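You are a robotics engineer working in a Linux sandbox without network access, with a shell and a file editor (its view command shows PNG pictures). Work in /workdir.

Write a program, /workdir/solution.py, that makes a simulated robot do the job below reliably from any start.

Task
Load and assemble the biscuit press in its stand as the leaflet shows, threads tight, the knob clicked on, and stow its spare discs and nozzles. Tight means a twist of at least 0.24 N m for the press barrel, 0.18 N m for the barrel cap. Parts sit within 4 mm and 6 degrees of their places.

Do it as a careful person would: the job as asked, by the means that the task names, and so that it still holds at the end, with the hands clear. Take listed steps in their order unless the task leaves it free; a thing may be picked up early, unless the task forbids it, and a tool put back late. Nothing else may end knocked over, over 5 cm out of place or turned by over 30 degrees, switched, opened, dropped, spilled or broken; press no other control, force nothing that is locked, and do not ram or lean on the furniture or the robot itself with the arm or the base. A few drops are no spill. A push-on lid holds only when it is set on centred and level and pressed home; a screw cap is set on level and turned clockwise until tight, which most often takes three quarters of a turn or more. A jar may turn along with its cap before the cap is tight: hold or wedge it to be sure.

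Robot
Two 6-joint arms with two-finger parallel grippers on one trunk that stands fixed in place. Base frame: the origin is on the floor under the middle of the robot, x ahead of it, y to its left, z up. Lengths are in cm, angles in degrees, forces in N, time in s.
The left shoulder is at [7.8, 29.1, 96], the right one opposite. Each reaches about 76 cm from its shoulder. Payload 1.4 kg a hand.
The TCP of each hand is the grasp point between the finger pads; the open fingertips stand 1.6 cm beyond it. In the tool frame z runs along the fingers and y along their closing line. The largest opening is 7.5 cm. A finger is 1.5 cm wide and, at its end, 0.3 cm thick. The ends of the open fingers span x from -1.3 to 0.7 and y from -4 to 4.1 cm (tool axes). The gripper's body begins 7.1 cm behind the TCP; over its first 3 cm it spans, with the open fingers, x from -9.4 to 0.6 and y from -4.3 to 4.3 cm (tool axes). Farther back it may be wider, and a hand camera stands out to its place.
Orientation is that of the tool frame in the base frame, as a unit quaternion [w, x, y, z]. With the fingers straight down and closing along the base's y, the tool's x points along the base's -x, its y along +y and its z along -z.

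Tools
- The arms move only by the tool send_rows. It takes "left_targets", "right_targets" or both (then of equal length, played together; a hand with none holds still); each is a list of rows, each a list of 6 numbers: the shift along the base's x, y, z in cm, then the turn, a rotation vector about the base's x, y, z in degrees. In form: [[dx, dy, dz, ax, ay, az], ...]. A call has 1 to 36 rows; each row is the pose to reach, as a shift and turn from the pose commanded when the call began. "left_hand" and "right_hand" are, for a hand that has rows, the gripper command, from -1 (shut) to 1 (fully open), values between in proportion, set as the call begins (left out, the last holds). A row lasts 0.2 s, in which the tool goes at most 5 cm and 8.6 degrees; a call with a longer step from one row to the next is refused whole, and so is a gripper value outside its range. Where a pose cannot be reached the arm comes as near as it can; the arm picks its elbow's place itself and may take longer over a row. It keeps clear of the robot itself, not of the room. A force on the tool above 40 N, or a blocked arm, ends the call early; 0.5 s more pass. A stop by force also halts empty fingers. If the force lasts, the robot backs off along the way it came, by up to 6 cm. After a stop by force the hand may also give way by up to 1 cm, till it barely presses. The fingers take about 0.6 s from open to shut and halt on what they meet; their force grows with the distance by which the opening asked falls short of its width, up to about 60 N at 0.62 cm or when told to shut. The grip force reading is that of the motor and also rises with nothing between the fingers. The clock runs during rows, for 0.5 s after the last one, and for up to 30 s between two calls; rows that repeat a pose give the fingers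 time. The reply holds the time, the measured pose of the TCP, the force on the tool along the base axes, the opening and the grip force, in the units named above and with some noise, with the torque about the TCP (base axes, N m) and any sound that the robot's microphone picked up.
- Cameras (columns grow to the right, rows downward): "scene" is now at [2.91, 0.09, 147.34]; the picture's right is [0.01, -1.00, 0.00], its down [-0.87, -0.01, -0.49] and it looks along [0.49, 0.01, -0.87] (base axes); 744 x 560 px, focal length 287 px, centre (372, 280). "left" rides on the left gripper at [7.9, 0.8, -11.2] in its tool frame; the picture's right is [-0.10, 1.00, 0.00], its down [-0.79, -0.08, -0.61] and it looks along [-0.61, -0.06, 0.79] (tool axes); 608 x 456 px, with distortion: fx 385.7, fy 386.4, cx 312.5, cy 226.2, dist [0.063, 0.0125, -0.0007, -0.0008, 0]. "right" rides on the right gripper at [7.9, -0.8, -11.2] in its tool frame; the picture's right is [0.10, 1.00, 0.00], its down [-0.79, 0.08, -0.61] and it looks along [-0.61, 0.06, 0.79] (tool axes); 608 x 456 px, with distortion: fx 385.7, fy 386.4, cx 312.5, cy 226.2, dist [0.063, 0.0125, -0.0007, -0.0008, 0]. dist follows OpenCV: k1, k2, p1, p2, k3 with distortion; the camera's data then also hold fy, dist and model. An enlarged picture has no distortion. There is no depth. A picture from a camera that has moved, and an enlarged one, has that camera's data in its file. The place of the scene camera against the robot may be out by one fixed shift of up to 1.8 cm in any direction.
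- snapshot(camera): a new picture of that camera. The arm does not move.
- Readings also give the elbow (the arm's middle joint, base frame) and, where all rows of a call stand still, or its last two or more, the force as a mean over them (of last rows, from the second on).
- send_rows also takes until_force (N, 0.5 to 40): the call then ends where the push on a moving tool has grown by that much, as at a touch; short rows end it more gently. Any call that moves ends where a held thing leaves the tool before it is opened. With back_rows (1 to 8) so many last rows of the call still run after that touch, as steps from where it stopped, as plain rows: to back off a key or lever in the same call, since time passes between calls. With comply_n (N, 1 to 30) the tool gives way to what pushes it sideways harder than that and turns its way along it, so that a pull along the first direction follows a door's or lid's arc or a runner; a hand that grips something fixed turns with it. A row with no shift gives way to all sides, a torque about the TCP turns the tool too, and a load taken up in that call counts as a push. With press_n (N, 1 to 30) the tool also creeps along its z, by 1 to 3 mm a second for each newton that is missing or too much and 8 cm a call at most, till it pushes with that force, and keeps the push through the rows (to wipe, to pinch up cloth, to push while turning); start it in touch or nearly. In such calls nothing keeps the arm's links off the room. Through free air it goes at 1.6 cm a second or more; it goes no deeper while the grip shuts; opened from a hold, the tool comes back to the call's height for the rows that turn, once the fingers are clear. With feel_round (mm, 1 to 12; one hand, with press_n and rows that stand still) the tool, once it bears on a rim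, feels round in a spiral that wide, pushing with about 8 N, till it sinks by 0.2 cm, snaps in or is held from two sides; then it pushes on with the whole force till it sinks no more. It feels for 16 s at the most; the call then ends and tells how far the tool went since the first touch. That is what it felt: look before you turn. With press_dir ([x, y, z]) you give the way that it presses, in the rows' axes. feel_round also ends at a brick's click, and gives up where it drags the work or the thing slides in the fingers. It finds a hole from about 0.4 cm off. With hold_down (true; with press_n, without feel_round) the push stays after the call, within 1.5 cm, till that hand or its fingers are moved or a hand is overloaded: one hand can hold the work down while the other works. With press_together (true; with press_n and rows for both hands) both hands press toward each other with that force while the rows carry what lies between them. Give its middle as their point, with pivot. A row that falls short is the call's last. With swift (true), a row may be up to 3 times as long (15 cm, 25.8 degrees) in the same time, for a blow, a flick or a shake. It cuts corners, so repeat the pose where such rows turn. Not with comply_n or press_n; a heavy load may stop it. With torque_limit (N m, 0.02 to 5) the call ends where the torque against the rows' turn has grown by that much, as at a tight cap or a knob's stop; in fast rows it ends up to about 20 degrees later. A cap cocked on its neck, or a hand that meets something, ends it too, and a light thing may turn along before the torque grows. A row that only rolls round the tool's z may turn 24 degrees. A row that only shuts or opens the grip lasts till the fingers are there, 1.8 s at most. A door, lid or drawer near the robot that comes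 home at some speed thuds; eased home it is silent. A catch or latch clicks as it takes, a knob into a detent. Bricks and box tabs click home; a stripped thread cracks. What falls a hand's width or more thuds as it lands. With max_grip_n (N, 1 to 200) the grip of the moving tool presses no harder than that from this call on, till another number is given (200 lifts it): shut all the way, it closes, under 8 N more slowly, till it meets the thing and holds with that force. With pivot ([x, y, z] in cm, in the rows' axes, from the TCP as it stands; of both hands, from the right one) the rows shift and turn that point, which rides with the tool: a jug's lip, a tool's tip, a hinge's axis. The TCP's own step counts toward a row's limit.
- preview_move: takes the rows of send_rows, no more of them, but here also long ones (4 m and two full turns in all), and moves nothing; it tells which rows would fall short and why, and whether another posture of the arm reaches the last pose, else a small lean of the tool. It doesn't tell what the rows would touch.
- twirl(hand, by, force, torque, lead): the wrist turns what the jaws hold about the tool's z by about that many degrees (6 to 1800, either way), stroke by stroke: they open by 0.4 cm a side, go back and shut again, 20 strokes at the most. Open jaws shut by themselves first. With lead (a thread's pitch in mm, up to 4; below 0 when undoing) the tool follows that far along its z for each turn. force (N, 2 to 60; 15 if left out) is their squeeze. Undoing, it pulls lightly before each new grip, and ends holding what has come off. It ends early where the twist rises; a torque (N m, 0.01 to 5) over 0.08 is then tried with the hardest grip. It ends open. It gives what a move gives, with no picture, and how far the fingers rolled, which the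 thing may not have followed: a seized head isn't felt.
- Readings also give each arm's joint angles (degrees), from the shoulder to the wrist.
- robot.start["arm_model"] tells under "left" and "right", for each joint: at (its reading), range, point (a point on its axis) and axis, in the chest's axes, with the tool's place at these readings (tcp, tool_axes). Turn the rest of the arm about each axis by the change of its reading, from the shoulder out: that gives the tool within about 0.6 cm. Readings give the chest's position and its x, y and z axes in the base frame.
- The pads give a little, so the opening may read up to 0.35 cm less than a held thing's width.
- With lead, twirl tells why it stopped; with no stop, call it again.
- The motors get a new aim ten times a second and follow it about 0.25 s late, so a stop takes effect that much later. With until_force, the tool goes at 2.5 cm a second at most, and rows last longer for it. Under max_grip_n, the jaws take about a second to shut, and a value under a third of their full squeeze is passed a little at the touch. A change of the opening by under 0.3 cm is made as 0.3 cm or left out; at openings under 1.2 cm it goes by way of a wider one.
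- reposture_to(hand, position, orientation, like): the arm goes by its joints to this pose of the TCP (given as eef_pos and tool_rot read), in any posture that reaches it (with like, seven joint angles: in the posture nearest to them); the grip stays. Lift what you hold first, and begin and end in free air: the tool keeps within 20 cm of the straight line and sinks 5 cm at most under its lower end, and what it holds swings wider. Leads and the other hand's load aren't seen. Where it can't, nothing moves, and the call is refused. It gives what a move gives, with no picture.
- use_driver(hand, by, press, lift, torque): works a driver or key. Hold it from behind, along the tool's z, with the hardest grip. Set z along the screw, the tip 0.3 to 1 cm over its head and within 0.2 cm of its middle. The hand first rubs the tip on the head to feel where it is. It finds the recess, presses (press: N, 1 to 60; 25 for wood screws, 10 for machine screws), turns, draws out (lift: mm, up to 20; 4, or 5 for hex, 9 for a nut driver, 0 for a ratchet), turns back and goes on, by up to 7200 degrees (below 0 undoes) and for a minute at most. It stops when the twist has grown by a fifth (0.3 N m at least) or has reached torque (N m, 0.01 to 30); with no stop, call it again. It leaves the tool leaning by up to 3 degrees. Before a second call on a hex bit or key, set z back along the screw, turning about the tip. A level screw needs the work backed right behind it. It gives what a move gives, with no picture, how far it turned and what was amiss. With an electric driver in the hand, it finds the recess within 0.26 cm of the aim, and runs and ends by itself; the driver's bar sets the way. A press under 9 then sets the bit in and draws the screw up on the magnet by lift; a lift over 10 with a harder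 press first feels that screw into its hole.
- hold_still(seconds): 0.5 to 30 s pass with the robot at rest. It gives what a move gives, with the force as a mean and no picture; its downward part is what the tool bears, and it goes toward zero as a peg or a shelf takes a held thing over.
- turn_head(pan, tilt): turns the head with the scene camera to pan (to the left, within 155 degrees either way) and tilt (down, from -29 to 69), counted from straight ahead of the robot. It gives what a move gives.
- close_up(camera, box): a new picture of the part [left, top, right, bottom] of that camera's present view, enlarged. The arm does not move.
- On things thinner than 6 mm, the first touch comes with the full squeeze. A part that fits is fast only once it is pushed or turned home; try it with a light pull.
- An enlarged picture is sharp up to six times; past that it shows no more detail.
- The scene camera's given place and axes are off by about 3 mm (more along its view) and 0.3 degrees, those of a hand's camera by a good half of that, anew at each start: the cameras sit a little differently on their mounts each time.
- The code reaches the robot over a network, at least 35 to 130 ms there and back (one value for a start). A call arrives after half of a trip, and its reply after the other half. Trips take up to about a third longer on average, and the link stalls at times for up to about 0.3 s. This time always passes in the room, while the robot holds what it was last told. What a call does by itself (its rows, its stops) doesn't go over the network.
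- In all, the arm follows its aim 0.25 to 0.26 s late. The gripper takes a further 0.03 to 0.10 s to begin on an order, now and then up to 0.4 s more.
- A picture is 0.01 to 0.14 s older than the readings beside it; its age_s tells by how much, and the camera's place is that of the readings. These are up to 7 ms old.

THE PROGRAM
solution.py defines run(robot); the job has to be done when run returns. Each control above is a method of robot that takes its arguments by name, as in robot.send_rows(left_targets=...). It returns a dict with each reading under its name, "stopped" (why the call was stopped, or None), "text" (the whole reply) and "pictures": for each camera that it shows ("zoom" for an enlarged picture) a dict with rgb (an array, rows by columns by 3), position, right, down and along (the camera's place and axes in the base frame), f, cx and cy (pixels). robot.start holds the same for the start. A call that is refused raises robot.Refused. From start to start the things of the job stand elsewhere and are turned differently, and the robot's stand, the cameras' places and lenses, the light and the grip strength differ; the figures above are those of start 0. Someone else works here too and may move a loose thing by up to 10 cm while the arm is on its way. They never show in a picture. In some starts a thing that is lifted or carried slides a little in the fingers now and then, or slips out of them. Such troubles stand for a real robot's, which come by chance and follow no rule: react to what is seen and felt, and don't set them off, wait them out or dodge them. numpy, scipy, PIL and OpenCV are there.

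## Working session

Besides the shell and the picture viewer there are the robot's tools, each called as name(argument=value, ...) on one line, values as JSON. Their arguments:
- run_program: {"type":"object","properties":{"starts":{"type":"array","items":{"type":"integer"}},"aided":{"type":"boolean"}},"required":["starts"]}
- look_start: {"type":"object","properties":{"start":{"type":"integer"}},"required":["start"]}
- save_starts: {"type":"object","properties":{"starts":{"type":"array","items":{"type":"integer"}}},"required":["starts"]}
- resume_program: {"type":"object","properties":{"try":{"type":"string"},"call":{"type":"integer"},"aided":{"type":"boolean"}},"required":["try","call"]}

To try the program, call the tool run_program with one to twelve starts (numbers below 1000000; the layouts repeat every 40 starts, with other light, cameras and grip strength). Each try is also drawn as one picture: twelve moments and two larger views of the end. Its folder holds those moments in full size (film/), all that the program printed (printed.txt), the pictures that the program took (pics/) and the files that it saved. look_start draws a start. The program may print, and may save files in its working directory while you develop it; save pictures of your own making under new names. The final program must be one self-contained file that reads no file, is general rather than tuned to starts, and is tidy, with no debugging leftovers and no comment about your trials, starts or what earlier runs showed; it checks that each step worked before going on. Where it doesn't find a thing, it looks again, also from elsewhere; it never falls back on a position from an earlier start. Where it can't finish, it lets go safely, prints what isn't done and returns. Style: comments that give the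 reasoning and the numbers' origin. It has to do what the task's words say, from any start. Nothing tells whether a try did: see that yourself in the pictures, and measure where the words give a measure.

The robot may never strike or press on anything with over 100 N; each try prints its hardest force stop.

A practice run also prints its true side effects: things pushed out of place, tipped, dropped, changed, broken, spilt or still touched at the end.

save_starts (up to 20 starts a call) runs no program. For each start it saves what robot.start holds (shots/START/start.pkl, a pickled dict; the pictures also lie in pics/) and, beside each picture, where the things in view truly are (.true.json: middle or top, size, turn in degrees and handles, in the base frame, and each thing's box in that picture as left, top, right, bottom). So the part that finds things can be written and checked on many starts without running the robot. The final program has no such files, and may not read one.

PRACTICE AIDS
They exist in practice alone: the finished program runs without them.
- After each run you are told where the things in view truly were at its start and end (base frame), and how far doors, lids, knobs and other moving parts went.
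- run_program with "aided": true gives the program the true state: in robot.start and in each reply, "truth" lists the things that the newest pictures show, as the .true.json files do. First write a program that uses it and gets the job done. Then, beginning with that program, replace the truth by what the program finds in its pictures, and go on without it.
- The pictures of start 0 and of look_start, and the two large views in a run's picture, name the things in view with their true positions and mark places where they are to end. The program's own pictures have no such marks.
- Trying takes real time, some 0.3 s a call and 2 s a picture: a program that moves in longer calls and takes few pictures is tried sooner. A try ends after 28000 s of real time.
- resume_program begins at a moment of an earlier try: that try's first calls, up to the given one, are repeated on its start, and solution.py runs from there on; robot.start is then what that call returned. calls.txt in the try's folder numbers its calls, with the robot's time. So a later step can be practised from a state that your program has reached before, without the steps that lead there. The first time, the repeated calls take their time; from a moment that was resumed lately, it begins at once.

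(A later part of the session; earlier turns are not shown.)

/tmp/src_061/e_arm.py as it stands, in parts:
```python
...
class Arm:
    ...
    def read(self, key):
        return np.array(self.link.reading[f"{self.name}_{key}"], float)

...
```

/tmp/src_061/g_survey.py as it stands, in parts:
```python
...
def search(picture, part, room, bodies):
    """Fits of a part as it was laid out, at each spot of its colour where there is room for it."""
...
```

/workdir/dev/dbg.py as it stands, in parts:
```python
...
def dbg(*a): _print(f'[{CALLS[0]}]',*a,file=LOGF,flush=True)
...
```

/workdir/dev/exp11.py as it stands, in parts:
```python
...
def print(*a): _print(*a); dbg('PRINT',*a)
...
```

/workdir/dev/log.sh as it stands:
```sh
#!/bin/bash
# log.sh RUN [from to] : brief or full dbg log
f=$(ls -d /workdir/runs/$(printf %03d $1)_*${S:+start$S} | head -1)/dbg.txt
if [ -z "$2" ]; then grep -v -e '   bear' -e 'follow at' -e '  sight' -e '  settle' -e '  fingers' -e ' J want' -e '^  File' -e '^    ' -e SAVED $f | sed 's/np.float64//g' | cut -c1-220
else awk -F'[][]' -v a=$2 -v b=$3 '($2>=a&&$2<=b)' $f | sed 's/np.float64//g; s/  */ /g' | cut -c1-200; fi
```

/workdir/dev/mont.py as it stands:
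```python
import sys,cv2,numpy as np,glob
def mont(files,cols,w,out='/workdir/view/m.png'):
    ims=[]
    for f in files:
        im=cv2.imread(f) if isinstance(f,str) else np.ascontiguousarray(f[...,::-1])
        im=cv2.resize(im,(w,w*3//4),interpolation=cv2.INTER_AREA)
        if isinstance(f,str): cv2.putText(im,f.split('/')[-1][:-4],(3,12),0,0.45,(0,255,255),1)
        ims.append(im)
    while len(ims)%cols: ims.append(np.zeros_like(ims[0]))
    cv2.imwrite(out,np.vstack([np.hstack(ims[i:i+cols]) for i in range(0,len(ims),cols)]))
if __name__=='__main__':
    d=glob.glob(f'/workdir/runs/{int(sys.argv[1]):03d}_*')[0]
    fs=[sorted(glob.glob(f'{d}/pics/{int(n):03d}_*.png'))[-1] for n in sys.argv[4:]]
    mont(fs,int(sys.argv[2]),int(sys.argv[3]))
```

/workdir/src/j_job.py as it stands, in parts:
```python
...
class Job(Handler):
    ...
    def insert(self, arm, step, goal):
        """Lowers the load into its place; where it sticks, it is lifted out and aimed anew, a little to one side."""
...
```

run_program(starts=[49,50,51,53,54,55], aided=true)

```text
start 49: the program ran to its end; ended at 1156 s after 610 calls; force stops 0; side effects: none; picture: runs/062_start49/film.png
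truly, at the start (base frame, cm): press stand middle [44.6, -1.9, 74.9], turned -80.0 degrees; six-sided end ring middle [29.5, 21.8, 73.8], turned 70.0 degrees; pattern disc middle [42.0, -18.1, 75.4], turned -87.0 degrees; pattern disc middle [44.4, -25.3, 76.4], turned -87.0 degrees; pattern disc middle [40.1, -25.5, 76.4], turned -87.0 degrees; chilled dough roll middle [29.1, 10.0, 75.9], turned 93.0 degrees; plunger middle [47.8, 24.3, 77.6], turned 13.0 degrees; piping nozzle middle [30.6, -7.6, 74.9], turned -70.0 degrees; piping nozzle middle [25.8, -15.2, 74.9], turned 140.0 degrees; press barrel middle [40.6, 19.6, 75.3], turned 91.0 degrees; barrel cap middle [31.3, 34.1, 73.7], turned 106.0 degrees; plunger knob middle [33.6, 0.5, 74.4], turned -49.0 degrees; drying block middle [42.2, -21.9, 74.4], turned -87.0 degrees; saucer middle [29.1, 10.0, 73.6], turned 93.0 degrees; leaflet middle [63.8, -1.4, 86.3], turned -89.0 degrees; pineapple biscuit middle [27.3, 48.6, 74.5], turned -70.0 degrees
truly, at the end (base frame, cm): press stand middle [44.3, -1.9, 74.9], turned -82.0 degrees; six-sided end ring middle [43.5, 3.8, 76.0], turned 37.0 degrees; pattern disc middle [43.4, 3.7, 75.8], turned -52.0 degrees; pattern disc middle [42.4, -4.6, 77.4], turned -83.0 degrees; pattern disc middle [47.1, -4.2, 77.4], turned -82.0 degrees; chilled dough roll middle [43.6, 3.8, 78.5], turned 67.0 degrees; plunger middle [43.5, 3.8, 85.6], turned 4.0 degrees; piping nozzle middle [43.1, -10.4, 77.1], turned -92.0 degrees; piping nozzle middle [48.0, -9.7, 77.1], turned 47.0 degrees; press barrel middle [43.5, 3.8, 81.0], turned -175.0 degrees; barrel cap middle [43.5, 3.8, 85.8], turned -19.0 degrees; plunger knob middle [43.5, 3.8, 90.5], turned -91.0 degrees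; pineapple biscuit middle [27.3, 48.6, 74.5], turned -70.0 degrees; pineapple biscuit middle [27.3, 54.5, 74.5], turned -110.0 degrees; pineapple biscuit middle [33.2, 48.6, 74.5], turned 170.0 degrees; pineapple biscuit middle [33.2, 54.5, 74.5], turned 130.0 degrees
The press is assembled.

start 50: the program ran to its end; ended at 9 s after 10 calls; force stops 0; side effects: none; picture: runs/062_start50/film.png
truly, at the start (base frame, cm): press stand middle [40.7, -0.9, 74.9], turned -98.0 degrees; six-sided end ring middle [53.7, 19.7, 73.8], turned -96.0 degrees; pattern disc middle [30.3, -29.1, 75.4], turned -92.0 degrees; pattern disc middle [32.2, -36.4, 76.4], turned -92.0 degrees; pattern disc middle [27.8, -36.3, 76.4], turned -92.0 degrees; chilled dough roll middle [28.1, -0.5, 75.9], turned 98.0 degrees; plunger middle [27.4, 8.5, 77.6], turned -103.0 degrees; piping nozzle middle [44.0, -25.0, 74.9], turned -51.0 degrees; piping nozzle middle [54.9, -38.4, 74.9], turned -165.0 degrees; press barrel middle [31.5, 16.5, 75.3], turned 25.0 degrees; barrel cap middle [44.6, 20.3, 73.7], turned -60.0 degrees; plunger knob middle [26.1, -14.1, 74.4], turned -179.0 degrees; saucer middle [28.1, -0.5, 73.6], turned 98.0 degrees; drying block middle [30.2, -32.9, 74.4], turned -92.0 degrees; leaflet middle [60.3, -11.5, 86.3], turned -91.0 degrees; pineapple biscuit middle [33.2, 38.6, 74.5], turned 170.0 degrees
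truly, at the end (base frame, cm): press stand middle [40.7, -0.9, 74.9], turned -98.0 degrees; six-sided end ring middle [53.7, 19.7, 73.8], turned -96.0 degrees; pattern disc middle [30.3, -29.1, 75.4], turned -92.0 degrees; pattern disc middle [32.2, -36.4, 76.4], turned -92.0 degrees; pattern disc middle [27.8, -36.3, 76.4], turned -92.0 degrees; chilled dough roll middle [28.1, -0.5, 75.9], turned 98.0 degrees; plunger middle [27.4, 8.5, 77.6], turned -103.0 degrees; piping nozzle middle [44.0, -25.0, 74.9], turned -51.0 degrees; piping nozzle middle [54.9, -38.4, 74.9], turned -165.0 degrees; press barrel middle [31.5, 16.5, 75.3], turned 25.0 degrees; barrel cap middle [44.6, 20.3, 73.7], turned -60.0 degrees; plunger knob middle [26.1, -14.1, 74.4], turned -179.0 degrees; pineapple biscuit middle [27.4, 44.5, 74.5], turned -110.0 degrees; pineapple biscuit middle [27.4, 50.4, 74.5], turned -150.0 degrees; pineapple biscuit middle [27.4, 38.6, 74.5], turned -70.0 degrees; pineapple biscuit middle [33.2, 44.5, 74.5], turned 130.0 degrees

start 51: the program ran to its end; ended at 1163 s after 596 calls; force stops 0; side effects: none; picture: runs/062_start51/film.png
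truly, at the start (base frame, cm): press stand middle [44.3, 2.6, 74.9], turned -90.0 degrees; six-sided end ring middle [30.5, 22.0, 73.8], turned 45.0 degrees; pattern disc middle [46.4, -17.5, 75.4], turned -98.0 degrees; pattern disc middle [47.5, -25.0, 76.4], turned -98.0 degrees; pattern disc middle [43.1, -24.4, 76.4], turned -98.0 degrees; chilled dough roll middle [30.1, 7.9, 75.9], turned 109.0 degrees; plunger middle [38.8, 18.2, 77.6], turned -113.0 degrees; piping nozzle middle [35.2, -4.2, 74.9], turned 38.0 degrees; piping nozzle middle [25.2, -24.6, 74.9], turned 37.0 degrees; press barrel middle [34.4, 35.6, 75.3], turned -54.0 degrees; barrel cap middle [47.7, 26.9, 73.7], turned 144.0 degrees; saucer middle [30.1, 7.9, 73.6], turned 109.0 degrees; drying block middle [45.9, -21.2, 74.4], turned -98.0 degrees; leaflet middle [63.4, 2.4, 86.3], turned -91.0 degrees; pineapple biscuit middle [27.4, 53.6, 74.5], turned -70.0 degrees; pineapple biscuit middle [33.2, 53.6, 74.5], turned 170.0 degrees
truly, at the end (base frame, cm): press stand middle [44.3, 2.7, 74.9], turned -90.0 degrees; six-sided end ring middle [44.3, 8.5, 76.0], turned 30.0 degrees; pattern disc middle [44.2, 8.5, 75.8], turned -7.0 degrees; pattern disc middle [41.8, 0.2, 77.4], turned -88.0 degrees; pattern disc middle [46.6, 0.2, 77.4], turned -85.0 degrees; chilled dough roll middle [44.2, 8.6, 78.5], turned 138.0 degrees; plunger middle [44.2, 8.5, 85.6], turned -134.0 degrees; piping nozzle middle [46.7, -5.7, 77.1], turned 17.0 degrees; piping nozzle middle [41.9, -5.6, 77.1], turned -29.0 degrees; press barrel middle [44.3, 8.5, 81.0], turned 89.0 degrees; barrel cap middle [44.3, 8.5, 85.8], turned 113.0 degrees; plunger knob middle [44.2, 8.5, 90.5], turned -135.0 degrees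; pineapple biscuit middle [27.4, 53.6, 74.5], turned -70.0 degrees; pineapple biscuit middle [33.2, 53.6, 74.5], turned 170.0 degrees; pineapple biscuit middle [27.4, 59.5, 74.5], turned -110.0 degrees; pineapple biscuit middle [33.2, 59.5, 74.5], turned 130.0 degrees
The press is assembled.

start 53: the program ran to its end; ended at 1359 s after 718 calls; force stops 0; side effects: none; picture: runs/062_start53/film.png
truly, at the start (base frame, cm): press stand middle [45.4, -12.8, 74.9], turned -92.0 degrees; six-sided end ring middle [31.8, 5.3, 73.8], turned -159.0 degrees; pattern disc middle [42.5, -32.3, 75.4], turned -87.0 degrees; pattern disc middle [45.0, -39.5, 76.4], turned -87.0 degrees; pattern disc middle [40.6, -39.7, 76.4], turned -87.0 degrees; chilled dough roll middle [33.8, -6.8, 75.9], turned 90.0 degrees; plunger middle [50.5, 25.7, 77.6], turned -96.0 degrees; piping nozzle middle [34.0, -14.6, 74.9], turned -14.0 degrees; piping nozzle middle [53.5, -39.5, 74.9], turned -11.0 degrees; press barrel middle [32.1, 21.5, 75.3], turned 57.0 degrees; barrel cap middle [40.4, 16.7, 73.7], turned -86.0 degrees; plunger knob middle [40.2, 5.7, 74.4], turned -36.0 degrees; saucer middle [33.8, -6.8, 73.6], turned 90.0 degrees; pineapple biscuit middle [32.3, 38.6, 74.5], turned -70.0 degrees; drying block middle [42.7, -36.1, 74.4], turned -87.0 degrees; pineapple biscuit middle [38.2, 38.6, 74.5], turned 170.0 degrees
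truly, at the end (base frame, cm): press stand middle [42.9, -12.3, 74.9], turned -112.0 degrees; six-sided end ring middle [45.1, -6.9, 76.0], turned -174.0 degrees; pattern disc middle [45.0, -6.9, 75.8], turned -65.0 degrees; pattern disc middle [39.8, -13.6, 77.4], turned -114.0 degrees; pattern disc middle [44.1, -15.3, 77.4], turned -111.0 degrees; chilled dough roll middle [44.9, -6.8, 78.5], turned 74.0 degrees; plunger middle [45.0, -6.9, 85.6], turned -142.0 degrees; piping nozzle middle [37.5, -19.2, 77.1], turned -17.0 degrees; piping nozzle middle [42.0, -20.8, 77.1], turned 25.0 degrees; press barrel middle [45.1, -6.9, 81.0], turned 62.0 degrees; barrel cap middle [45.1, -6.9, 85.8], turned -142.0 degrees; plunger knob middle [45.0, -6.9, 90.5], turned -34.0 degrees; pineapple biscuit middle [32.3, 50.4, 74.5], turned -150.0 degrees; pineapple biscuit middle [32.3, 44.5, 74.5], turned -110.0 degrees; pineapple biscuit middle [32.3, 38.6, 74.5], turned -70.0 degrees; biscuit sheet middle [35.3, 44.5, 73.4], turned -90.0 degrees
At the barrel: the barrel is not seen in its place.
The press is assembled.

start 54: the program ran to its end; ended at 1193 s after 614 calls; force stops 0; side effects: none; picture: runs/062_start54/film.png
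truly, at the start (base frame, cm): press stand middle [45.0, -3.9, 74.9], turned -98.0 degrees; six-sided end ring middle [38.6, 17.4, 73.8], turned -78.0 degrees; pattern disc middle [30.6, -10.9, 75.4], turned -83.0 degrees; pattern disc middle [33.6, -17.8, 76.4], turned -83.0 degrees; pattern disc middle [29.2, -18.4, 76.4], turned -83.0 degrees; chilled dough roll middle [32.1, -0.6, 75.9], turned 79.0 degrees; plunger middle [46.7, 16.1, 77.6], turned -166.0 degrees; piping nozzle middle [50.4, -34.8, 74.9], turned 6.0 degrees; piping nozzle middle [35.2, -29.6, 74.9], turned 152.0 degrees; press barrel middle [38.5, 32.6, 75.3], turned -19.0 degrees; barrel cap middle [28.2, 26.7, 73.7], turned 86.0 degrees; plunger knob middle [54.1, 24.1, 74.4], turned 160.0 degrees; drying block middle [31.1, -14.6, 74.4], turned -83.0 degrees; saucer middle [32.1, -0.6, 73.6], turned 79.0 degrees; pineapple biscuit middle [33.2, 43.6, 74.5], turned 170.0 degrees; pineapple biscuit middle [27.4, 43.6, 74.5], turned -70.0 degrees
truly, at the end (base frame, cm): press stand middle [44.0, -3.4, 74.9], turned -107.0 degrees; six-sided end ring middle [45.7, 2.1, 76.0], turned -110.0 degrees; pattern disc middle [45.6, 2.2, 75.8], turned -72.0 degrees; pattern disc middle [41.1, -5.2, 77.4], turned -109.0 degrees; pattern disc middle [45.5, -6.6, 77.4], turned -103.0 degrees; chilled dough roll middle [45.9, 2.2, 78.5], turned 62.0 degrees; plunger middle [45.8, 2.2, 85.6], turned -174.0 degrees; piping nozzle middle [39.5, -10.8, 77.1], turned 50.0 degrees; piping nozzle middle [44.0, -12.1, 77.1], turned -175.0 degrees; press barrel middle [45.7, 2.1, 81.0], turned 48.0 degrees; barrel cap middle [45.7, 2.1, 85.8], turned -35.0 degrees; plunger knob middle [45.8, 2.2, 90.5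], turned 108.0 degrees; pineapple biscuit middle [27.4, 49.5, 74.5], turned -110.0 degrees; pineapple biscuit middle [27.4, 43.6, 74.5], turned -70.0 degrees; pineapple biscuit middle [27.4, 55.4, 74.5], turned -150.0 degrees; pineapple biscuit middle [33.2, 49.5, 74.5], turned 130.0 degrees
The press is assembled.

start 55: the program ran to its end; ended at 1296 s after 660 calls; force stops 0; side effects: none; picture: runs/062_start55/film.png
truly, at the start (base frame, cm): press stand middle [46.7, 0.0, 74.9], turned -87.0 degrees; six-sided end ring middle [31.4, 17.1, 73.8], turned -89.0 degrees; pattern disc middle [46.0, -19.1, 75.4], turned -91.0 degrees; pattern disc middle [48.0, -26.5, 76.4], turned -91.0 degrees; pattern disc middle [43.6, -26.4, 76.4], turned -91.0 degrees; chilled dough roll middle [31.2, 7.0, 75.9], turned 96.0 degrees; plunger middle [41.5, 16.4, 77.6], turned 88.0 degrees; piping nozzle middle [37.5, -12.0, 74.9], turned 38.0 degrees; piping nozzle middle [53.7, -31.6, 74.9], turned 43.0 degrees; press barrel middle [41.5, 25.7, 75.3], turned 173.0 degrees; plunger knob middle [30.3, -4.8, 74.4], turned -51.0 degrees; saucer middle [31.2, 7.0, 73.6], turned 96.0 degrees; pineapple biscuit middle [38.2, 48.6, 74.5], turned 170.0 degrees; pineapple biscuit middle [32.4, 48.6, 74.5], turned -70.0 degrees; drying block middle [46.0, -22.9, 74.4], turned -91.0 degrees; leaflet middle [67.5, 1.5, 86.3], turned -88.0 degrees
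truly, at the end (base frame, cm): press stand middle [46.7, 0.0, 74.9], turned -87.0 degrees; six-sided end ring middle [46.4, 5.8, 76.0], turned -150.0 degrees; pattern disc middle [46.5, 5.8, 75.8], turned -110.0 degrees; pattern disc middle [44.5, -2.5, 77.4], turned -89.0 degrees; pattern disc middle [49.1, -2.4, 77.4], turned -85.0 degrees; chilled dough roll middle [46.4, 5.7, 78.5], turned 117.0 degrees; plunger middle [46.5, 5.9, 85.6], turned 61.0 degrees; piping nozzle middle [44.7, -8.3, 77.1], turned 31.0 degrees; piping nozzle middle [49.6, -8.2, 77.1], turned 87.0 degrees; press barrel middle [46.4, 5.8, 81.0], turned -111.0 degrees; barrel cap middle [46.4, 5.8, 85.8], turned -4.0 degrees; plunger knob middle [46.5, 5.9, 90.5], turned 11.0 degrees; pineapple biscuit middle [32.4, 48.6, 74.5], turned -70.0 degrees; pineapple biscuit middle [32.4, 54.5, 74.5], turned -110.0 degrees; pineapple biscuit middle [38.2, 48.6, 74.5], turned 170.0 degrees; biscuit sheet middle [35.3, 54.5, 73.4], turned -90.0 degrees
The press is assembled.
```

```bash
cd /workdir; cat runs/062_start50/dbg.txt | tail -12 | cut -c1-200; ls runs/062_start50/pics; for s in 53 54; do echo == $s; S=$s dev/log.sh 62 0 600 | grep -e stroke -e turning_r -e 'bear' -e TEXT -e PRINT -e DONE -e 'seated? barrel' | cut -c1-130 | sed -n '3,62p'; done
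```

```text
    job = Job(robot)
  File "solution.py", line 2406, in make
    w=W[0]=begin(_Job,robot); w.survey=lambda:None; return w
           ~~~~~^^^^^^^^^^^^
  File "solution.py", line 2352, in begin
    w=cls(robot); w.survey(); dbg({n:(p.middle.round(1).tolist() if p.pose is not None else None) for n,p in w.parts.items()}); save(w,'survey'); return w
                  ~~~~~~~~^^
  File "solution.py", line 1354, in survey
    raise Failure("the stand is not in sight")
<run_path>.Failure: the stand is not in sight

[10] TIMES {'reposture_to': [2.0, 1.0], 'send_rows': [2.0, 4.0], 'turn_head': [1.0, 2.0], 'snapshot': [1.0, 1.0], 'close_up': [4.0, 3.0]} cpu 5 wall 19
000_left.json
000_left.png
000_right.json
000_right.png
000_scene.json
000_scene.png
007_scene.json
007_scene.png
008_zoom.json
008_zoom.png
009_zoom.json
009_zoom.png
010_zoom.json
010_zoom.png
011_zoom.json
011_zoom.png
== 53
[143] seated? barrel (array([-0.17, 0.01, -0.1 ]), (0.7)) 
[143] turning_range ('right', (7.500000000870506), 180.0) 0.1s
[153] bear 12.0 z 85.73 lag -0.16 F [5. 1.4 9.6] M [0.13 0.17 0.1 ]
[153] stroke (180.0, (0.03)) 0.0s
[161] bear 12.0 z 85.57 lag 0.24 F [4.4 1.6 9.1] M [0.27 0.02 0.08]
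[161] stroke (180.0, (-0.0050000000000000044)) 0.0s
[168] bear 12.0 z 85.66 lag 0.11 F [3.6 1.2 7.9] M [0.16 0.12 0.12]
[168] stroke (180.0, (0.039999999999999994)) 0.0s
[175] bear 12.0 z 85.66 lag 0.03 F [ 3.4 1.8 10. ] M [0.15 0.14 0.08]
[175] stroke (180.0, (-0.009999999999999995)) 0.0s
[183] bear 12.0 z 85.71 lag 0.34 F [3.4 1.7 9.8] M [0.13 0.1 0.11]
[183] stroke (180.0, (0.03)) 0.0s
[190] bear 12.0 z 85.73 lag 0.32 F [3.7 0.9 9.2] M [0.14 0.16 0.13]
[190] stroke (180.0, (0.04000000000000001)) 0.0s
[196] TEXT send_rows stopped in row 11 (right hand): the torque grew by the amount asked; the commanded pose is now the measured o
[198] bear 12.0 z 85.41 lag 3.91 F [-4.6 -2.7 11.6] M [-0.09 0.21 0.81]
[198] stroke ((49.68889481568789), (0.7100000000000001)) 0.0s
[207] PRINT At the barrel: the barrel is not seen in its place.
[217] seated? barrel (array([ 0.07, -0.11, -0.73]), (1.0)) 
[219] turning_range ('right', (0.00011459665254114654), 180.0) 0.1s
[229] TEXT send_rows stopped in row 4 (right hand): the torque grew by the amount asked; the commanded pose is now the measured on
[231] bear 12.0 z 85.59 lag 4.18 F [-3.1 -2. 12.3] M [ 0.02 -0.26 0.74]
[231] stroke ((12.089691308523982), (0.6699999999999999)) 0.0s
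[235] seated? barrel (array([ 0.07, 0.01, -0.01]), (0.4)) 
[235] DONE barrel t=498 barrel[45.0, -6.9, 81.0]y62t0 el cap[40.4, 16.7, 73.7]y-86t0
[268] DONE dough t=554 h roll[44.9, -6.8, 78.5]y74t0
[395] DONE plunger t=766 lunger[45.0, -6.9, 85.6]y-142t0 r knob[40.2, 5.7, 74.4]y-36t0
[462] turning_range ('right', (7.500000000870506), 180.0) 0.1s
[475] bear 12.0 z 87.42 lag 0.4 F [ 4.3 1.9 10.8] M [-0.07 0.19 0.1 ]
[475] stroke (180.0, (0.03)) 0.0s
[483] bear 12.0 z 87.3 lag 0.27 F [3.8 2.3 9.2] M [0.05 0.11 0.1 ]
[483] stroke (180.0, (0.015)) 0.1s
[490] bear 12.0 z 87.32 lag 0.03 F [3.3 2.8 9.7] M [-0.03 0.15 0.09]
[490] stroke (180.0, (-0.010000000000000009)) 0.0s
[497] bear 12.0 z 87.34 lag 0.39 F [3.8 2.1 9.4] M [-0.06 0.12 0.08]
[497] stroke (180.0, (-0.015)) 0.0s
[504] bear 12.0 z 87.37 lag 0.18 F [3.8 2.5 8.7] M [-0.04 0.16 0.07]
[504] stroke (180.0, (-0.01999999999999999)) 0.0s
[511] bear 12.0 z 87.41 lag 1.6 F [ 4.7 2.4 10. ] M [-0.06 0.1 0.35]
[511] stroke (180.0, (0.265)) 0.0s
[517] bear 12.0 z 87.27 lag 1.31 F [-3.4 -4.5 11.8] M [ 0.05 -0.11 0.32]
[518] bear 12.0 z 87.27 lag 1.73 F [-1.4 -3.4 11.4] M [0.05 0. 0.39]
[519] bear 12.0 z 87.33 lag 1.75 F [-3.7 -1.7 11.7] M [0.03 0.06 0.38]
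[520] bear 12.0 z 87.31 lag 1.76 F [-1.4 -1.7 12.3] M [0.05 0.1 0.38]
[521] bear 12.0 z 87.31 lag 2.77 F [-2.1 0. 12. ] M [-0.13 0.23 0.47]
[521] stroke (12.5, (0.385)) 0.1s
[525] DONE cap t=1038 el cap[45.0, -6.9, 85.8]y-143t0
[589] bear 8.0 z 93.98 lag 0.0 F [-1.5 -0.9 6.8] M [ 0.03 -0.01 0.01]
[590] bear 11.784568686727582 z 93.84 lag 0.0 F [ 2. 1.3 11.8] M [-0.05 0.05 0.01]
[591] bear 15.569137373455163 z 93.75 lag 0.1 F [-0.1 0. 14.1] M [ 0.01 0.02 -0.03]
[592] TEXT send_rows None ["right joints allow a turn about the tool's z of: [20.0, -220.0]", 'heard: snap']
[592] bear 19.353706060182745 z 93.54 lag 0.1 F [ 1.1 0.3 16.3] M [-0.01 0.05 -0.01]
[598] DONE knob t=1164 r knob[45.0, -6.9, 90.5]y-34t0
== 54
[154] seated? barrel (array([-0.08, -0.1 , -0.08]), (0.6)) 
[154] turning_range ('left', (7.500000000870506), 180.0) 0.1s
[168] bear 12.0 z 85.52 lag -0.15 F [ 3. -3.5 9.4] M [ 0.06 -0.25 0.07]
[168] stroke (180.0, (0.0)) 0.0s
[178] bear 12.0 z 85.51 lag -0.22 F [ 3.7 -3.4 8.9] M [ 0.09 -0.18 0.09]
[178] stroke (180.0, (0.01999999999999999)) 0.0s
[185] bear 12.0 z 85.5 lag -0.31 F [ 3.6 -3.7 9.4] M [ 0.03 -0.25 0.07]
[185] stroke (180.0, (0.0)) 0.0s
[194] bear 12.0 z 85.57 lag -0.36 F [ 3.7 -3.4 9.1] M [ 0.04 -0.17 0.11]
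[194] stroke (180.0, (0.039999999999999994)) 0.0s
[203] bear 12.0 z 85.69 lag -0.22 F [ 3.2 -3.1 10.1] M [ 0.12 -0.15 0.04]
[203] stroke (180.0, (-0.030000000000000006)) 0.0s
[210] bear 12.0 z 85.57 lag -0.31 F [ 2.8 -3.5 9.4] M [ 0.13 -0.16 0.09]
[210] stroke (180.0, (0.01999999999999999)) 0.0s
[218] TEXT send_rows stopped in row 6 (left hand): the torque grew by the amount asked; the commanded pose is now the measured one
[220] bear 12.0 z 85.41 lag -4.29 F [-0.7 -0.8 11.6] M [0.05 0.01 0.81]
[220] stroke ((25.307378128443247), (0.74)) 0.0s
[224] seated? barrel (array([-0.19, -0.06, -0.05]), (1.2)) 
[224] DONE barrel t=462 barrel[45.9, 1.9, 81.0]y58t0 el cap[28.2, 26.7, 73.7]y86t0
[257] DONE dough t=520 h roll[46.0, 2.0, 78.5]y71t0
[306] DONE plunger t=602 lunger[45.9, 1.9, 85.6]y-165t0 r knob[54.1, 24.1, 74.4]y160t0
[346] turning_range ('left', (15.000000000427692), 170.0) 0.1s
[358] bear 12.0 z 87.22 lag -0.1 F [-4.9 3.2 11.7] M [-0.09 -0.18 0.11]
[358] stroke (170.0, (0.039999999999999994)) 0.0s
[365] bear 12.0 z 87.09 lag -0.16 F [-4.8 3.9 10.5] M [-0.09 -0.23 0.04]
[365] stroke (170.0, (-0.049999999999999996)) 0.0s
[371] bear 12.0 z 87.24 lag 0.03 F [-5.1 0.8 11.4] M [-0.05 -0.27 0.08]
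[371] stroke (170.0, (0.009999999999999995)) 0.0s
[377] bear 12.0 z 87.15 lag -0.23 F [-5.2 2.2 11. ] M [ 0. -0.26 0.09]
[377] stroke (170.0, (0.014999999999999986)) 0.0s
[383] bear 12.0 z 87.13 lag -0.41 F [-6.2 2. 10.3] M [-0.05 -0.22 0.09]
[383] stroke (170.0, (0.009999999999999995)) 0.0s
[389] bear 12.0 z 87.07 lag -0.24 F [-4.8 1.8 11.2] M [ 0. -0.27 0.12]
[389] stroke (170.0, (0.035)) 0.0s
[395] TEXT send_rows stopped in row 15 (left hand): the torque grew by the amount asked; the commanded pose is now the measured on
[397] bear 12.0 z 87.22 lag -3.82 F [ 0.6 -3.3 10. ] M [ 0.14 -0.07 0.57]
[397] stroke ((76.77100136971796), (0.48)) 0.0s
[404] DONE cap t=842 el cap[45.7, 2.1, 85.8]y-35t0
[474] bear 8.0 z 93.81 lag 0.1 F [1.2 1.5 7.9] M [-0.04 0.08 -0.02]
[475] bear 10.76954767999797 z 93.72 lag 0.1 F [ 0.6 -0.1 10.3] M [-0.02 0.06 0.01]
[476] bear 13.53909535999594 z 93.59 lag 0.1 F [ 0.7 -0.3 11.5] M [-0.06 0.08 -0.02]
[477] TEXT send_rows None ["right joints allow a turn about the tool's z of: [20.0, -160.0]", 'heard: snap']
[477] bear 16.30864303999391 z 93.45 lag 0.1 F [ 0.7 0.6 16.7] M [-0.13 0.04 -0.02]
[484] DONE knob t=984 r knob[45.8, 2.2, 90.5]y108t0
[521] DONE blue disc t=1046 n disc[45.6, 2.2, 75.8]y-72t0 n disc[33.9, -17.6, 76.4]y-82t89 n disc[45.5, -6.6, 77.4]y-103t94
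[551] DONE yellow disc t=1091 n disc[45.6, 2.2, 75.8]y-72t0 n disc[41.1, -5.2, 77.4]y-109t85 n disc[45.5, -6.6, 77.4]y-103t94
[579] DONE first nozzle t=1135 nozzle[50.4, -34.8, 74.9]y6t0 nozzle[44.0, -12.1, 77.1]y-175t0
```

```bash
cd /workdir; python3 - <<'EOF'
import glob,re
for f in sorted(glob.glob('runs/0[56]*/dbg.txt')):
    t=0; out=[]
    for l in open(f):
        l=l.replace('np.float64','')
        if 'turning_range' in l:
            if t: out.append(round(t))
            t=0
        m=re.search(r'stroke \(\(?([\d.]+)',l)
        if m: t+=float(m.group(1))
    if t: out.append(round(t))
    print(out,end=' ')
EOF
python3 -c "
import sys; sys.path.insert(0,'dev')
from mont import mont
import glob
mont(sorted(glob.glob('runs/062_start50/pics/0*_zoom.png'))+['runs/062_start50/pics/007_scene.png'],3,520)"; sed -n 50,130p src/g_survey.py
```

```text
[1104, 1090] [1110] [1113, 1092] [1100] [1098, 1088] [1112] [1108] [1104] [1106] [] [] [] [] [] [1107, 1088] [1105, 1092] [1106, 1089] [1107] [1112, 1840] [1103] [] [] [] [] [] [] [] [] [] [1106, 1090] [] [1110, 1090] [1130, 12, 1092] [1105, 1097] [1108, 1088]     size = min(part.radius, 7) * picture.focal[0] / 4 / np.median(norm(ground - picture.pose[:3, 3], axis=2))
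    heat, table = picture.likeness(part.colour), picture.likeness("table")
    if part.colour == "steel":      # it mirrors the table, so only its edges amid bare table give it away
        heat = heat * np.clip(np.hypot(*np.gradient(picture.light)) * 25 - 0.4, 0, 1) * cv2.blur(table, (int(20 * size) + 1,) * 2)
    if part.colour == "white":      # glare makes the pale table nearly white too
        heat = heat * (1 - table)
    heat = blobs(cv2.blur(heat * ~covered_by(picture, known, 3), (4, 4))[rows, columns], size)
    # What stands right before a leaflet blends with it on the map, hence the 3 cm of grace.
    heat *= (room.look_up(room.backdrop, ground[..., :2] - (3, 0)) > 0) & (room.look_up(room.beyond, ground[..., :2]) < 4)
    for _ in range(3 if part.radius > 5 else 5):
        peak = np.unravel_index(heat.argmax(), heat.shape)
        if heat[peak] < 0.015:
            return
        heat[norm(grid - grid[peak], axis=2) < 4 * 1.5 * size] = 0
        yield grid[peak]


def fits_at(picture, part, pixel, rests, floor, doubt, reach, bodies):
    """The best few fits of a part near a pixel, in some poses on a floor of the given height, facing any way."""
    trials = []
    for rest in rests:
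        spot, slant = picture.at_height(pixel, floor + apply(rest, Z * part.mark)[2])[0], abs(rest[0, 2])
        for yaw in np.arange(0, 360, 15 / slant) if slant > 0.05 else np.arange(0, part.period or 1, 10):
            body = Body(part.solids, upright((*spot[:2], floor), yaw) @ rest)
            trials.append(Fit(picture, body, doubt, neighbours(picture, body, bodies)).slide(reach))
    return [fit.refine() for fit in sorted(trials, key=lambda f: -f.score)[:3] if fit.score > 0.2]


def search(picture, part, room, bodies):
    """Fits of a part as it was laid out, at each spot of its colour where there is room for it."""
    known = [b for b in bodies if b.held or b.colour == part.colour or part.colour in ("steel", "white")]
    doubt, reach = lying(3, 10, 3 if part.name == "barrel" else 0.3), min(0.6 * part.radius, 2.2) + 0.6
    for pixel in colour_spots(picture, part, room, known):
        for fit in fits_at(picture, part, pixel, [part.laid_out], room.table, doubt, reach, bodies):
            foot = np.r_[apply(fit.pose, Z * part.height / 2)[:2], room.table + 0.9]
            if all(gaps_to(body, foot[None], np.array([0.5])) > 0 for body in room.bodies(part, part.carrier)):
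                yield fit


def search_fallen(picture, part, room, bodies, place=None):
    """Fits of a part at any tilt, on the table or on other things: at each spot of its colour, and round a given place."""
    twins = [b for b in room.bodies(part) if b.colour == part.colour and b.name not in ("barrel", "plunger")]
    spots = [(pixel, min(0.6 * part.radius, 2.2) + 0.8) for pixel in colour_spots(picture, part, room, twins + [b for b in bodies if b.held])]
    for pixel, reach in spots + ([] if place is None else [(picture.pixel([place])[0], 4.0)]):
        floors = [room.table + 0.3]
        for body in room.bodies(part):
            top = apply(body.pose, body.corners)[:, 2].max() - 1
            if np.abs(np.subtract(floors, top)).min() > 1.5 and gaps_to(body, picture.at_height(pixel, top + part.mark), np.zeros(1)) < part.mark + 1:
                floors.append(top)
        for floor in floors:
            for fit in fits_at(picture, part, pixel, resting_poses(part) + leaning_poses(part), floor, spread((3, 3, 1), 8), reach, bodies):
                # The cap and the ring have the same outline either way up; the way that explains more edges is the true one.
                flipped = Fit(picture, Body(part.solids, fit.pose @ part.end_over_end), spread(0.3, 3), fit.others).refine()
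                fit = max(fit, flipped, key=lambda f: f.seen * (f.score - 0.3))
                middle = apply(fit.pose, Z * part.height / 2)
                behind = picture.at_height(picture.pixel([middle]), room.table)[0]      # a leaflet's margin looks like a rod
                if all(norm(middle - twin.middle) > 1.5 for twin in twins) and (part.name != "plunger" or room.gaps_to_backdrop(behind) > 2):
                    yield fit


def merit(fit, part):
    """How surely a fit shows a part: borne out from end to end, wholly in view, and amid bare table."""
    in_view = fit.framed ** 2 * min(fit.seen / (2 * np.ptp(fit.body.corners, axis=0).max()), 1)
    doubts = sum(norm(apply(fit.pose, Z * part.height / 2) - place) < 2 for place in part.not_at)
    return 0.7 ** doubts * fit.score * np.sqrt(min(fit.evenness / 0.8, 1)) * in_view * min(0.4 + fit.colour_share(-1), 1)


def chart_table(room, picture, bodies):
    """Marks from an overview where the table is bare, and where it ends at a leaflet or the wall."""
    cells = np.stack(np.meshgrid(*map(np.arange, room.SHAPE), indexing="ij"), -1) * room.CELL + room.CORNER
    pixels = picture.pixel(np.c_[cells.reshape(-1, 2), np.full(cells[..., 0].size, room.table)]).reshape(cells.shape)
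    top = ((norm(picture.hue, axis=2) < 0.1) & (picture.light > -0.7)).astype(np.float32)
    top = cv2.morphologyEx((sample(top, pixels) > 0.5).astype(np.uint8), cv2.MORPH_OPEN, np.ones((3, 5), np.uint8))
    top |= sample(covered_by(picture, bodies, 4).astype(np.float32), pixels) > 0.5
    top = cv2.morphologyEx(top, cv2.MORPH_CLOSE, np.ones((7, 7), np.uint8))
    _, labels, stats, _ = cv2.connectedComponentsWithStats(top)
    top = labels == 1 + stats[1:, cv2.CC_STAT_AREA].argmax()
    in_front = np.maximum.accumulate(top[::-1], axis=0)[::-1] | ~top.any(0)
    outline = cv2.fillConvexPoly(np.ones(room.SHAPE, np.uint8), cv2.convexHull(cv2.findNonZero(top.astype(np.uint8))), 0)
    room.bare, room.beyond = distance_transform_edt(top) * room.CELL, distance_transform_edt(outline) * room.CELL
    room.backdrop = distance_transform_edt(in_front, (0.89, 1)) * room.CELL
```

View /workdir/view/m.png

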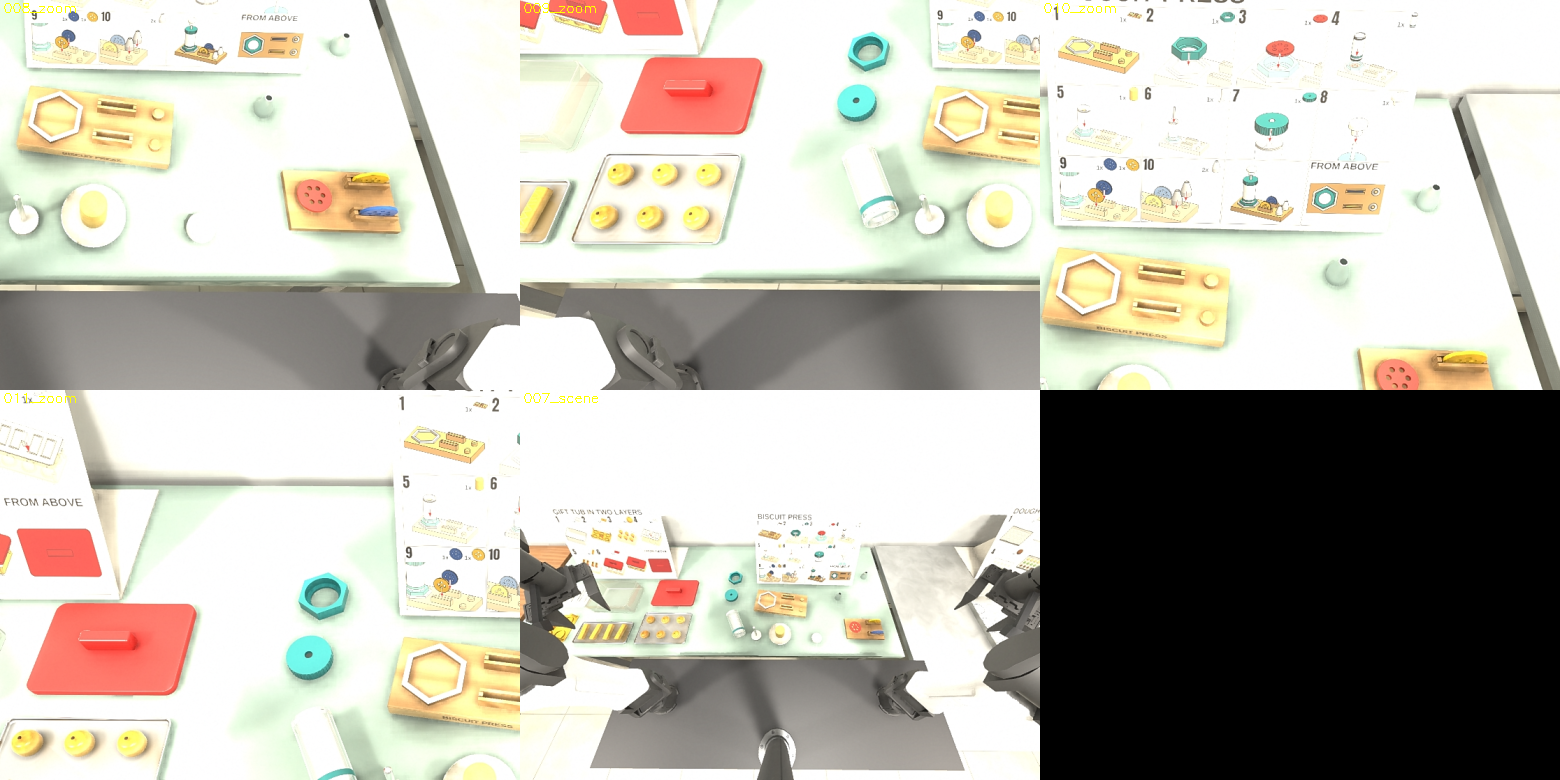

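```bash
cd /workdir; python3 - <<'EOF'
import cv2,numpy as np,glob,json
for f in sorted(glob.glob('runs/062_start50/pics/*.png')):
    im=cv2.imread(f); print(f[-13:],im.shape,'mean',im.mean((0,1)).round(),'sat',(im>=253).mean((0,1)).round(2))
print(open('runs/062_start50/pics/008_zoom.json').read()[:600])
for d in sorted(glob.glob('runs/0[56]*')):
    fs=sorted(glob.glob(d+'/pics/0[01]*_zoom.png'))[:1]+sorted(glob.glob(d+'/pics/00[5-9]_scene.png'))[:1]+sorted(glob.glob(d+'/pics/01*_left.png'))[:1]
    print(d[5:],[(int(cv2.imread(f).mean()),float((cv2.imread(f)[...,1]>=253).mean().round(2))) for f in fs],end='; ')
EOF
ls shots | sort -n | tr '\n' ' '
```

```text
/000_left.png (456, 608, 3) mean [113. 126. 122.] sat [0. 0. 0.]
000_right.png (456, 608, 3) mean [125. 144. 148.] sat [0.   0.04 0.07]
000_scene.png (560, 744, 3) mean [206. 213. 215.] sat [0.5  0.61 0.6 ]
007_scene.png (560, 744, 3) mean [207. 214. 216.] sat [0.49 0.6  0.59]
/008_zoom.png (560, 744, 3) mean [198. 211. 212.] sat [0.37 0.54 0.51]
/009_zoom.png (560, 744, 3) mean [193. 207. 214.] sat [0.29 0.49 0.49]
/010_zoom.png (560, 744, 3) mean [229. 242. 243.] sat [0.58 0.78 0.77]
/011_zoom.png (560, 744, 3) mean [221. 234. 243.] sat [0.49 0.71 0.71]
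{"position": [3.25, -0.01, 147.67], "right": [-0.0008, -1.0, 0.0], "down": [-0.8477, 0.0006, -0.5304], "along": [0.5304, -0.0004, -0.8477], "f": 815.5, "cx": 133.8, "cy": 103.8, "age_s": 0.035}
050_start0 [(137, 0.01), (151, 0.0), (126, 0.0)]; 050_start17 [(110, 0.0), (120, 0.0), (103, 0.0)]; 050_start19 [(128, 0.02), (140, 0.0), (103, 0.01)]; 050_start22 [(128, 0.0), (138, 0.0), (124, 0.0)]; 050_start31 [(130, 0.0), (144, 0.0), (106, 0.0)]; 050_start38 [(110, 0.0), (119, 0.0), (109, 0.0)]; 051_start31 []; 052_start1 [(119, 0.0), (127, 0.0), (122, 0.0)]; 052_start6 [(106, 0.0), (114, 0.0), (109, 0.0)]; 052_start7 [(109, 0.0), (118, 0.0), (97, 0.0)]; 053_start6 [(106, 0.0), (114, 0.0), (109, 0.0)]; 053_start7 [(109, 0.0), (118, 0.0), (97, 0.0)]; 054_start7 [(109, 0.0), (118, 0.0), (97, 0.0)]; 055_start17 [(110, 0.0), (120, 0.0), (103, 0.0)]; 055_start7 [(109, 0.0), (118, 0.0), (97, 0.0)]; 056_start17 [(110, 0.0), (120, 0.0), (103, 0.0)]; 056_start20 [(124, 0.0), (134, 0.0), (112, 0.0)]; 056_start22 [(128, 0.0), (138, 0.0), (124, 0.0)]; 056_start33 [(125, 0.01), (136, 0.0), (105, 0.0)]; 056_start38 [(110, 0.0), (119, 0.0), (109, 0.0)]; 056_start7 [(109, 0.0), (118, 0.0), (97, 0.0)]; 057_start33 [(125, 0.01), (136, 0.0), (105, 0.0)]; 057_start6 [(106, 0.0), (114, 0.0), (109, 0.0)]; 057_start7 [(109, 0.0), (118, 0.0), (97, 0.0)]; 058_start33 [(125, 0.01), (136, 0.0), (105, 0.0)]; 058_start7 [(109, 0.0), (118, 0.0), (97, 0.0)]; 059_start6 [(106, 0.0), (114, 0.0), (109, 0.0)]; 059_start7 [(109, 0.0), (118, 0.0), (97, 0.0)]; 060_start41 [(140, 0.01), (153, 0.0), (105, 0.0)]; 060_start46 [(116, 0.0), (130, 0.0), (127, 0.0)]; 061_start49 [(123, 0.0), (137, 0.0), (114, 0.0)]; 062_start49 [(123, 0.0), (137, 0.0), (114, 0.0)]; 062_start50 [(207, 0.54), (212, 0.6)]; 062_start51 [(110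, 0.0), (124, 0.0), (114, 0.0)]; 062_start53 [(106, 0.0), (113, 0.0), (117, 0.0)]; 062_start54 [(123, 0.0), (135, 0.0), (118, 0.0)]; 062_start55 [(124, 0.0), (132, 0.0), (113, 0.0)]; 0 1 2 3 4 5 6 7 8 9 10 11 12 13 14 15 16 17 18 19 20 21 22 23 24 25 26 27 28 29 30 31 32 33 34 35 36 37 38 39 
```

save_starts(starts=[50,100,101,102,103,104,105,106,107,108,109,110,111,112,113,114,115,116,117,118])

```text
shots/50: start.pkl, pics/000_scene.true.json, pics/000_right.true.json, pics/000_left.true.json
shots/100: start.pkl, pics/000_scene.true.json, pics/000_right.true.json, pics/000_left.true.json
shots/101: start.pkl, pics/000_scene.true.json, pics/000_right.true.json, pics/000_left.true.json
shots/102: start.pkl, pics/000_scene.true.json, pics/000_right.true.json, pics/000_left.true.json
shots/103: start.pkl, pics/000_scene.true.json, pics/000_right.true.json, pics/000_left.true.json
shots/104: start.pkl, pics/000_scene.true.json, pics/000_right.true.json, pics/000_left.true.json
shots/105: start.pkl, pics/000_scene.true.json, pics/000_right.true.json, pics/000_left.true.json
shots/106: start.pkl, pics/000_scene.true.json, pics/000_right.true.json, pics/000_left.true.json
shots/107: start.pkl, pics/000_scene.true.json, pics/000_right.true.json, pics/000_left.true.json
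shots/108: start.pkl, pics/000_scene.true.json, pics/000_right.true.json, pics/000_left.true.json
shots/109: start.pkl, pics/000_scene.true.json, pics/000_right.true.json, pics/000_left.true.json
shots/110: start.pkl, pics/000_scene.true.json, pics/000_right.true.json, pics/000_left.true.json
shots/111: start.pkl, pics/000_scene.true.json, pics/000_right.true.json, pics/000_left.true.json
shots/112: start.pkl, pics/000_scene.true.json, pics/000_right.true.json, pics/000_left.true.json
shots/113: start.pkl, pics/000_scene.true.json, pics/000_right.true.json, pics/000_left.true.json
shots/114: start.pkl, pics/000_scene.true.json, pics/000_right.true.json, pics/000_left.true.json
shots/115: start.pkl, pics/000_scene.true.json, pics/000_right.true.json, pics/000_left.true.json
shots/116: start.pkl, pics/000_scene.true.json, pics/000_right.true.json, pics/000_left.true.json
shots/117: start.pkl, pics/000_scene.true.json, pics/000_right.true.json, pics/000_left.true.json
shots/118: start.pkl, pics/000_scene.true.json, pics/000_right.true.json, pics/000_left.true.json
```

```bash
cd /workdir; cat > dev/expo.py <<'EOF'
import cv2,numpy as np,glob,sys
rows=[]
for n in sorted(int(d.split('/')[1]) for d in glob.glob('shots/*')):
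    ims=[cv2.imread(f'shots/{n}/pics/000_{c}.png') for c in('scene','left','right')]
    rows.append((n,[int(np.percentile(i[...,1],75)) for i in ims],[round(float((i.max(2)>=253).mean()),2) for i in ims]))
p=np.array([r[1] for r in rows]); print(len(rows),'p75 green: min',p.min(0),'5%',np.percentile(p,5,axis=0),'med',np.median(p,0),'95%',np.percentile(p,95,axis=0),'max',p.max(0))
for r in rows:
    if max(r[2])>0.05 or min(r[1])<100: print(r)
EOF
python3 dev/expo.py
```

```text
60 p75 green: min [143 135 121] 5% [157.75 138.   132.8 ] med [180.  165.5 162. ] 95% [207.15 200.2  197.2 ] max [255 205 221]
(0, [210, 174, 140], [0.06, 0.0, 0.0])
(4, [247, 185, 201], [0.26, 0.03, 0.04])
(18, [193, 204, 191], [0.02, 0.06, 0.05])
(21, [191, 204, 194], [0.01, 0.06, 0.01])
(22, [188, 181, 221], [0.0, 0.0, 0.08])
(24, [200, 200, 185], [0.02, 0.07, 0.02])
(34, [182, 205, 170], [0.0, 0.06, 0.01])
(50, [255, 167, 197], [0.62, 0.0, 0.07])
```

save_starts(starts=[120,121,122,123,124,125,126,127,128,129,130,131,132,133,134,135,136,137,138,139])

```text
shots/120: start.pkl, pics/000_scene.true.json, pics/000_right.true.json, pics/000_left.true.json
shots/121: start.pkl, pics/000_scene.true.json, pics/000_right.true.json, pics/000_left.true.json
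shots/122: start.pkl, pics/000_scene.true.json, pics/000_right.true.json, pics/000_left.true.json
shots/123: start.pkl, pics/000_scene.true.json, pics/000_right.true.json, pics/000_left.true.json
shots/124: start.pkl, pics/000_scene.true.json, pics/000_right.true.json, pics/000_left.true.json
shots/125: start.pkl, pics/000_scene.true.json, pics/000_right.true.json, pics/000_left.true.json
shots/126: start.pkl, pics/000_scene.true.json, pics/000_right.true.json, pics/000_left.true.json
shots/127: start.pkl, pics/000_scene.true.json, pics/000_right.true.json, pics/000_left.true.json
shots/128: start.pkl, pics/000_scene.true.json, pics/000_right.true.json, pics/000_left.true.json
shots/129: start.pkl, pics/000_scene.true.json, pics/000_right.true.json, pics/000_left.true.json
shots/130: start.pkl, pics/000_scene.true.json, pics/000_right.true.json, pics/000_left.true.json
shots/131: start.pkl, pics/000_scene.true.json, pics/000_right.true.json, pics/000_left.true.json
shots/132: start.pkl, pics/000_scene.true.json, pics/000_right.true.json, pics/000_left.true.json
shots/133: start.pkl, pics/000_scene.true.json, pics/000_right.true.json, pics/000_left.true.json
shots/134: start.pkl, pics/000_scene.true.json, pics/000_right.true.json, pics/000_left.true.json
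shots/135: start.pkl, pics/000_scene.true.json, pics/000_right.true.json, pics/000_left.true.json
shots/136: start.pkl, pics/000_scene.true.json, pics/000_right.true.json, pics/000_left.true.json
shots/137: start.pkl, pics/000_scene.true.json, pics/000_right.true.json, pics/000_left.true.json
shots/138: start.pkl, pics/000_scene.true.json, pics/000_right.true.json, pics/000_left.true.json
shots/139: start.pkl, pics/000_scene.true.json, pics/000_right.true.json, pics/000_left.true.json
```

save_starts(starts=[140,141,142,143,144,145,146,147,148,149,150,151,152,153,154,155,156,157,158,159])

```text
shots/140: start.pkl, pics/000_scene.true.json, pics/000_right.true.json, pics/000_left.true.json
shots/141: start.pkl, pics/000_scene.true.json, pics/000_right.true.json, pics/000_left.true.json
shots/142: start.pkl, pics/000_scene.true.json, pics/000_right.true.json, pics/000_left.true.json
shots/143: start.pkl, pics/000_scene.true.json, pics/000_right.true.json, pics/000_left.true.json
shots/144: start.pkl, pics/000_scene.true.json, pics/000_right.true.json, pics/000_left.true.json
shots/145: start.pkl, pics/000_scene.true.json, pics/000_right.true.json, pics/000_left.true.json
shots/146: start.pkl, pics/000_scene.true.json, pics/000_right.true.json, pics/000_left.true.json
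shots/147: start.pkl, pics/000_scene.true.json, pics/000_right.true.json, pics/000_left.true.json
shots/148: start.pkl, pics/000_scene.true.json, pics/000_right.true.json, pics/000_left.true.json
shots/149: start.pkl, pics/000_scene.true.json, pics/000_right.true.json, pics/000_left.true.json
shots/150: start.pkl, pics/000_scene.true.json, pics/000_right.true.json, pics/000_left.true.json
shots/151: start.pkl, pics/000_scene.true.json, pics/000_right.true.json, pics/000_left.true.json
shots/152: start.pkl, pics/000_scene.true.json, pics/000_right.true.json, pics/000_left.true.json
shots/153: start.pkl, pics/000_scene.true.json, pics/000_right.true.json, pics/000_left.true.json
shots/154: start.pkl, pics/000_scene.true.json, pics/000_right.true.json, pics/000_left.true.json
shots/155: start.pkl, pics/000_scene.true.json, pics/000_right.true.json, pics/000_left.true.json
shots/156: start.pkl, pics/000_scene.true.json, pics/000_right.true.json, pics/000_left.true.json
shots/157: start.pkl, pics/000_scene.true.json, pics/000_right.true.json, pics/000_left.true.json
shots/158: start.pkl, pics/000_scene.true.json, pics/000_right.true.json, pics/000_left.true.json
shots/159: start.pkl, pics/000_scene.true.json, pics/000_right.true.json, pics/000_left.true.json
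```

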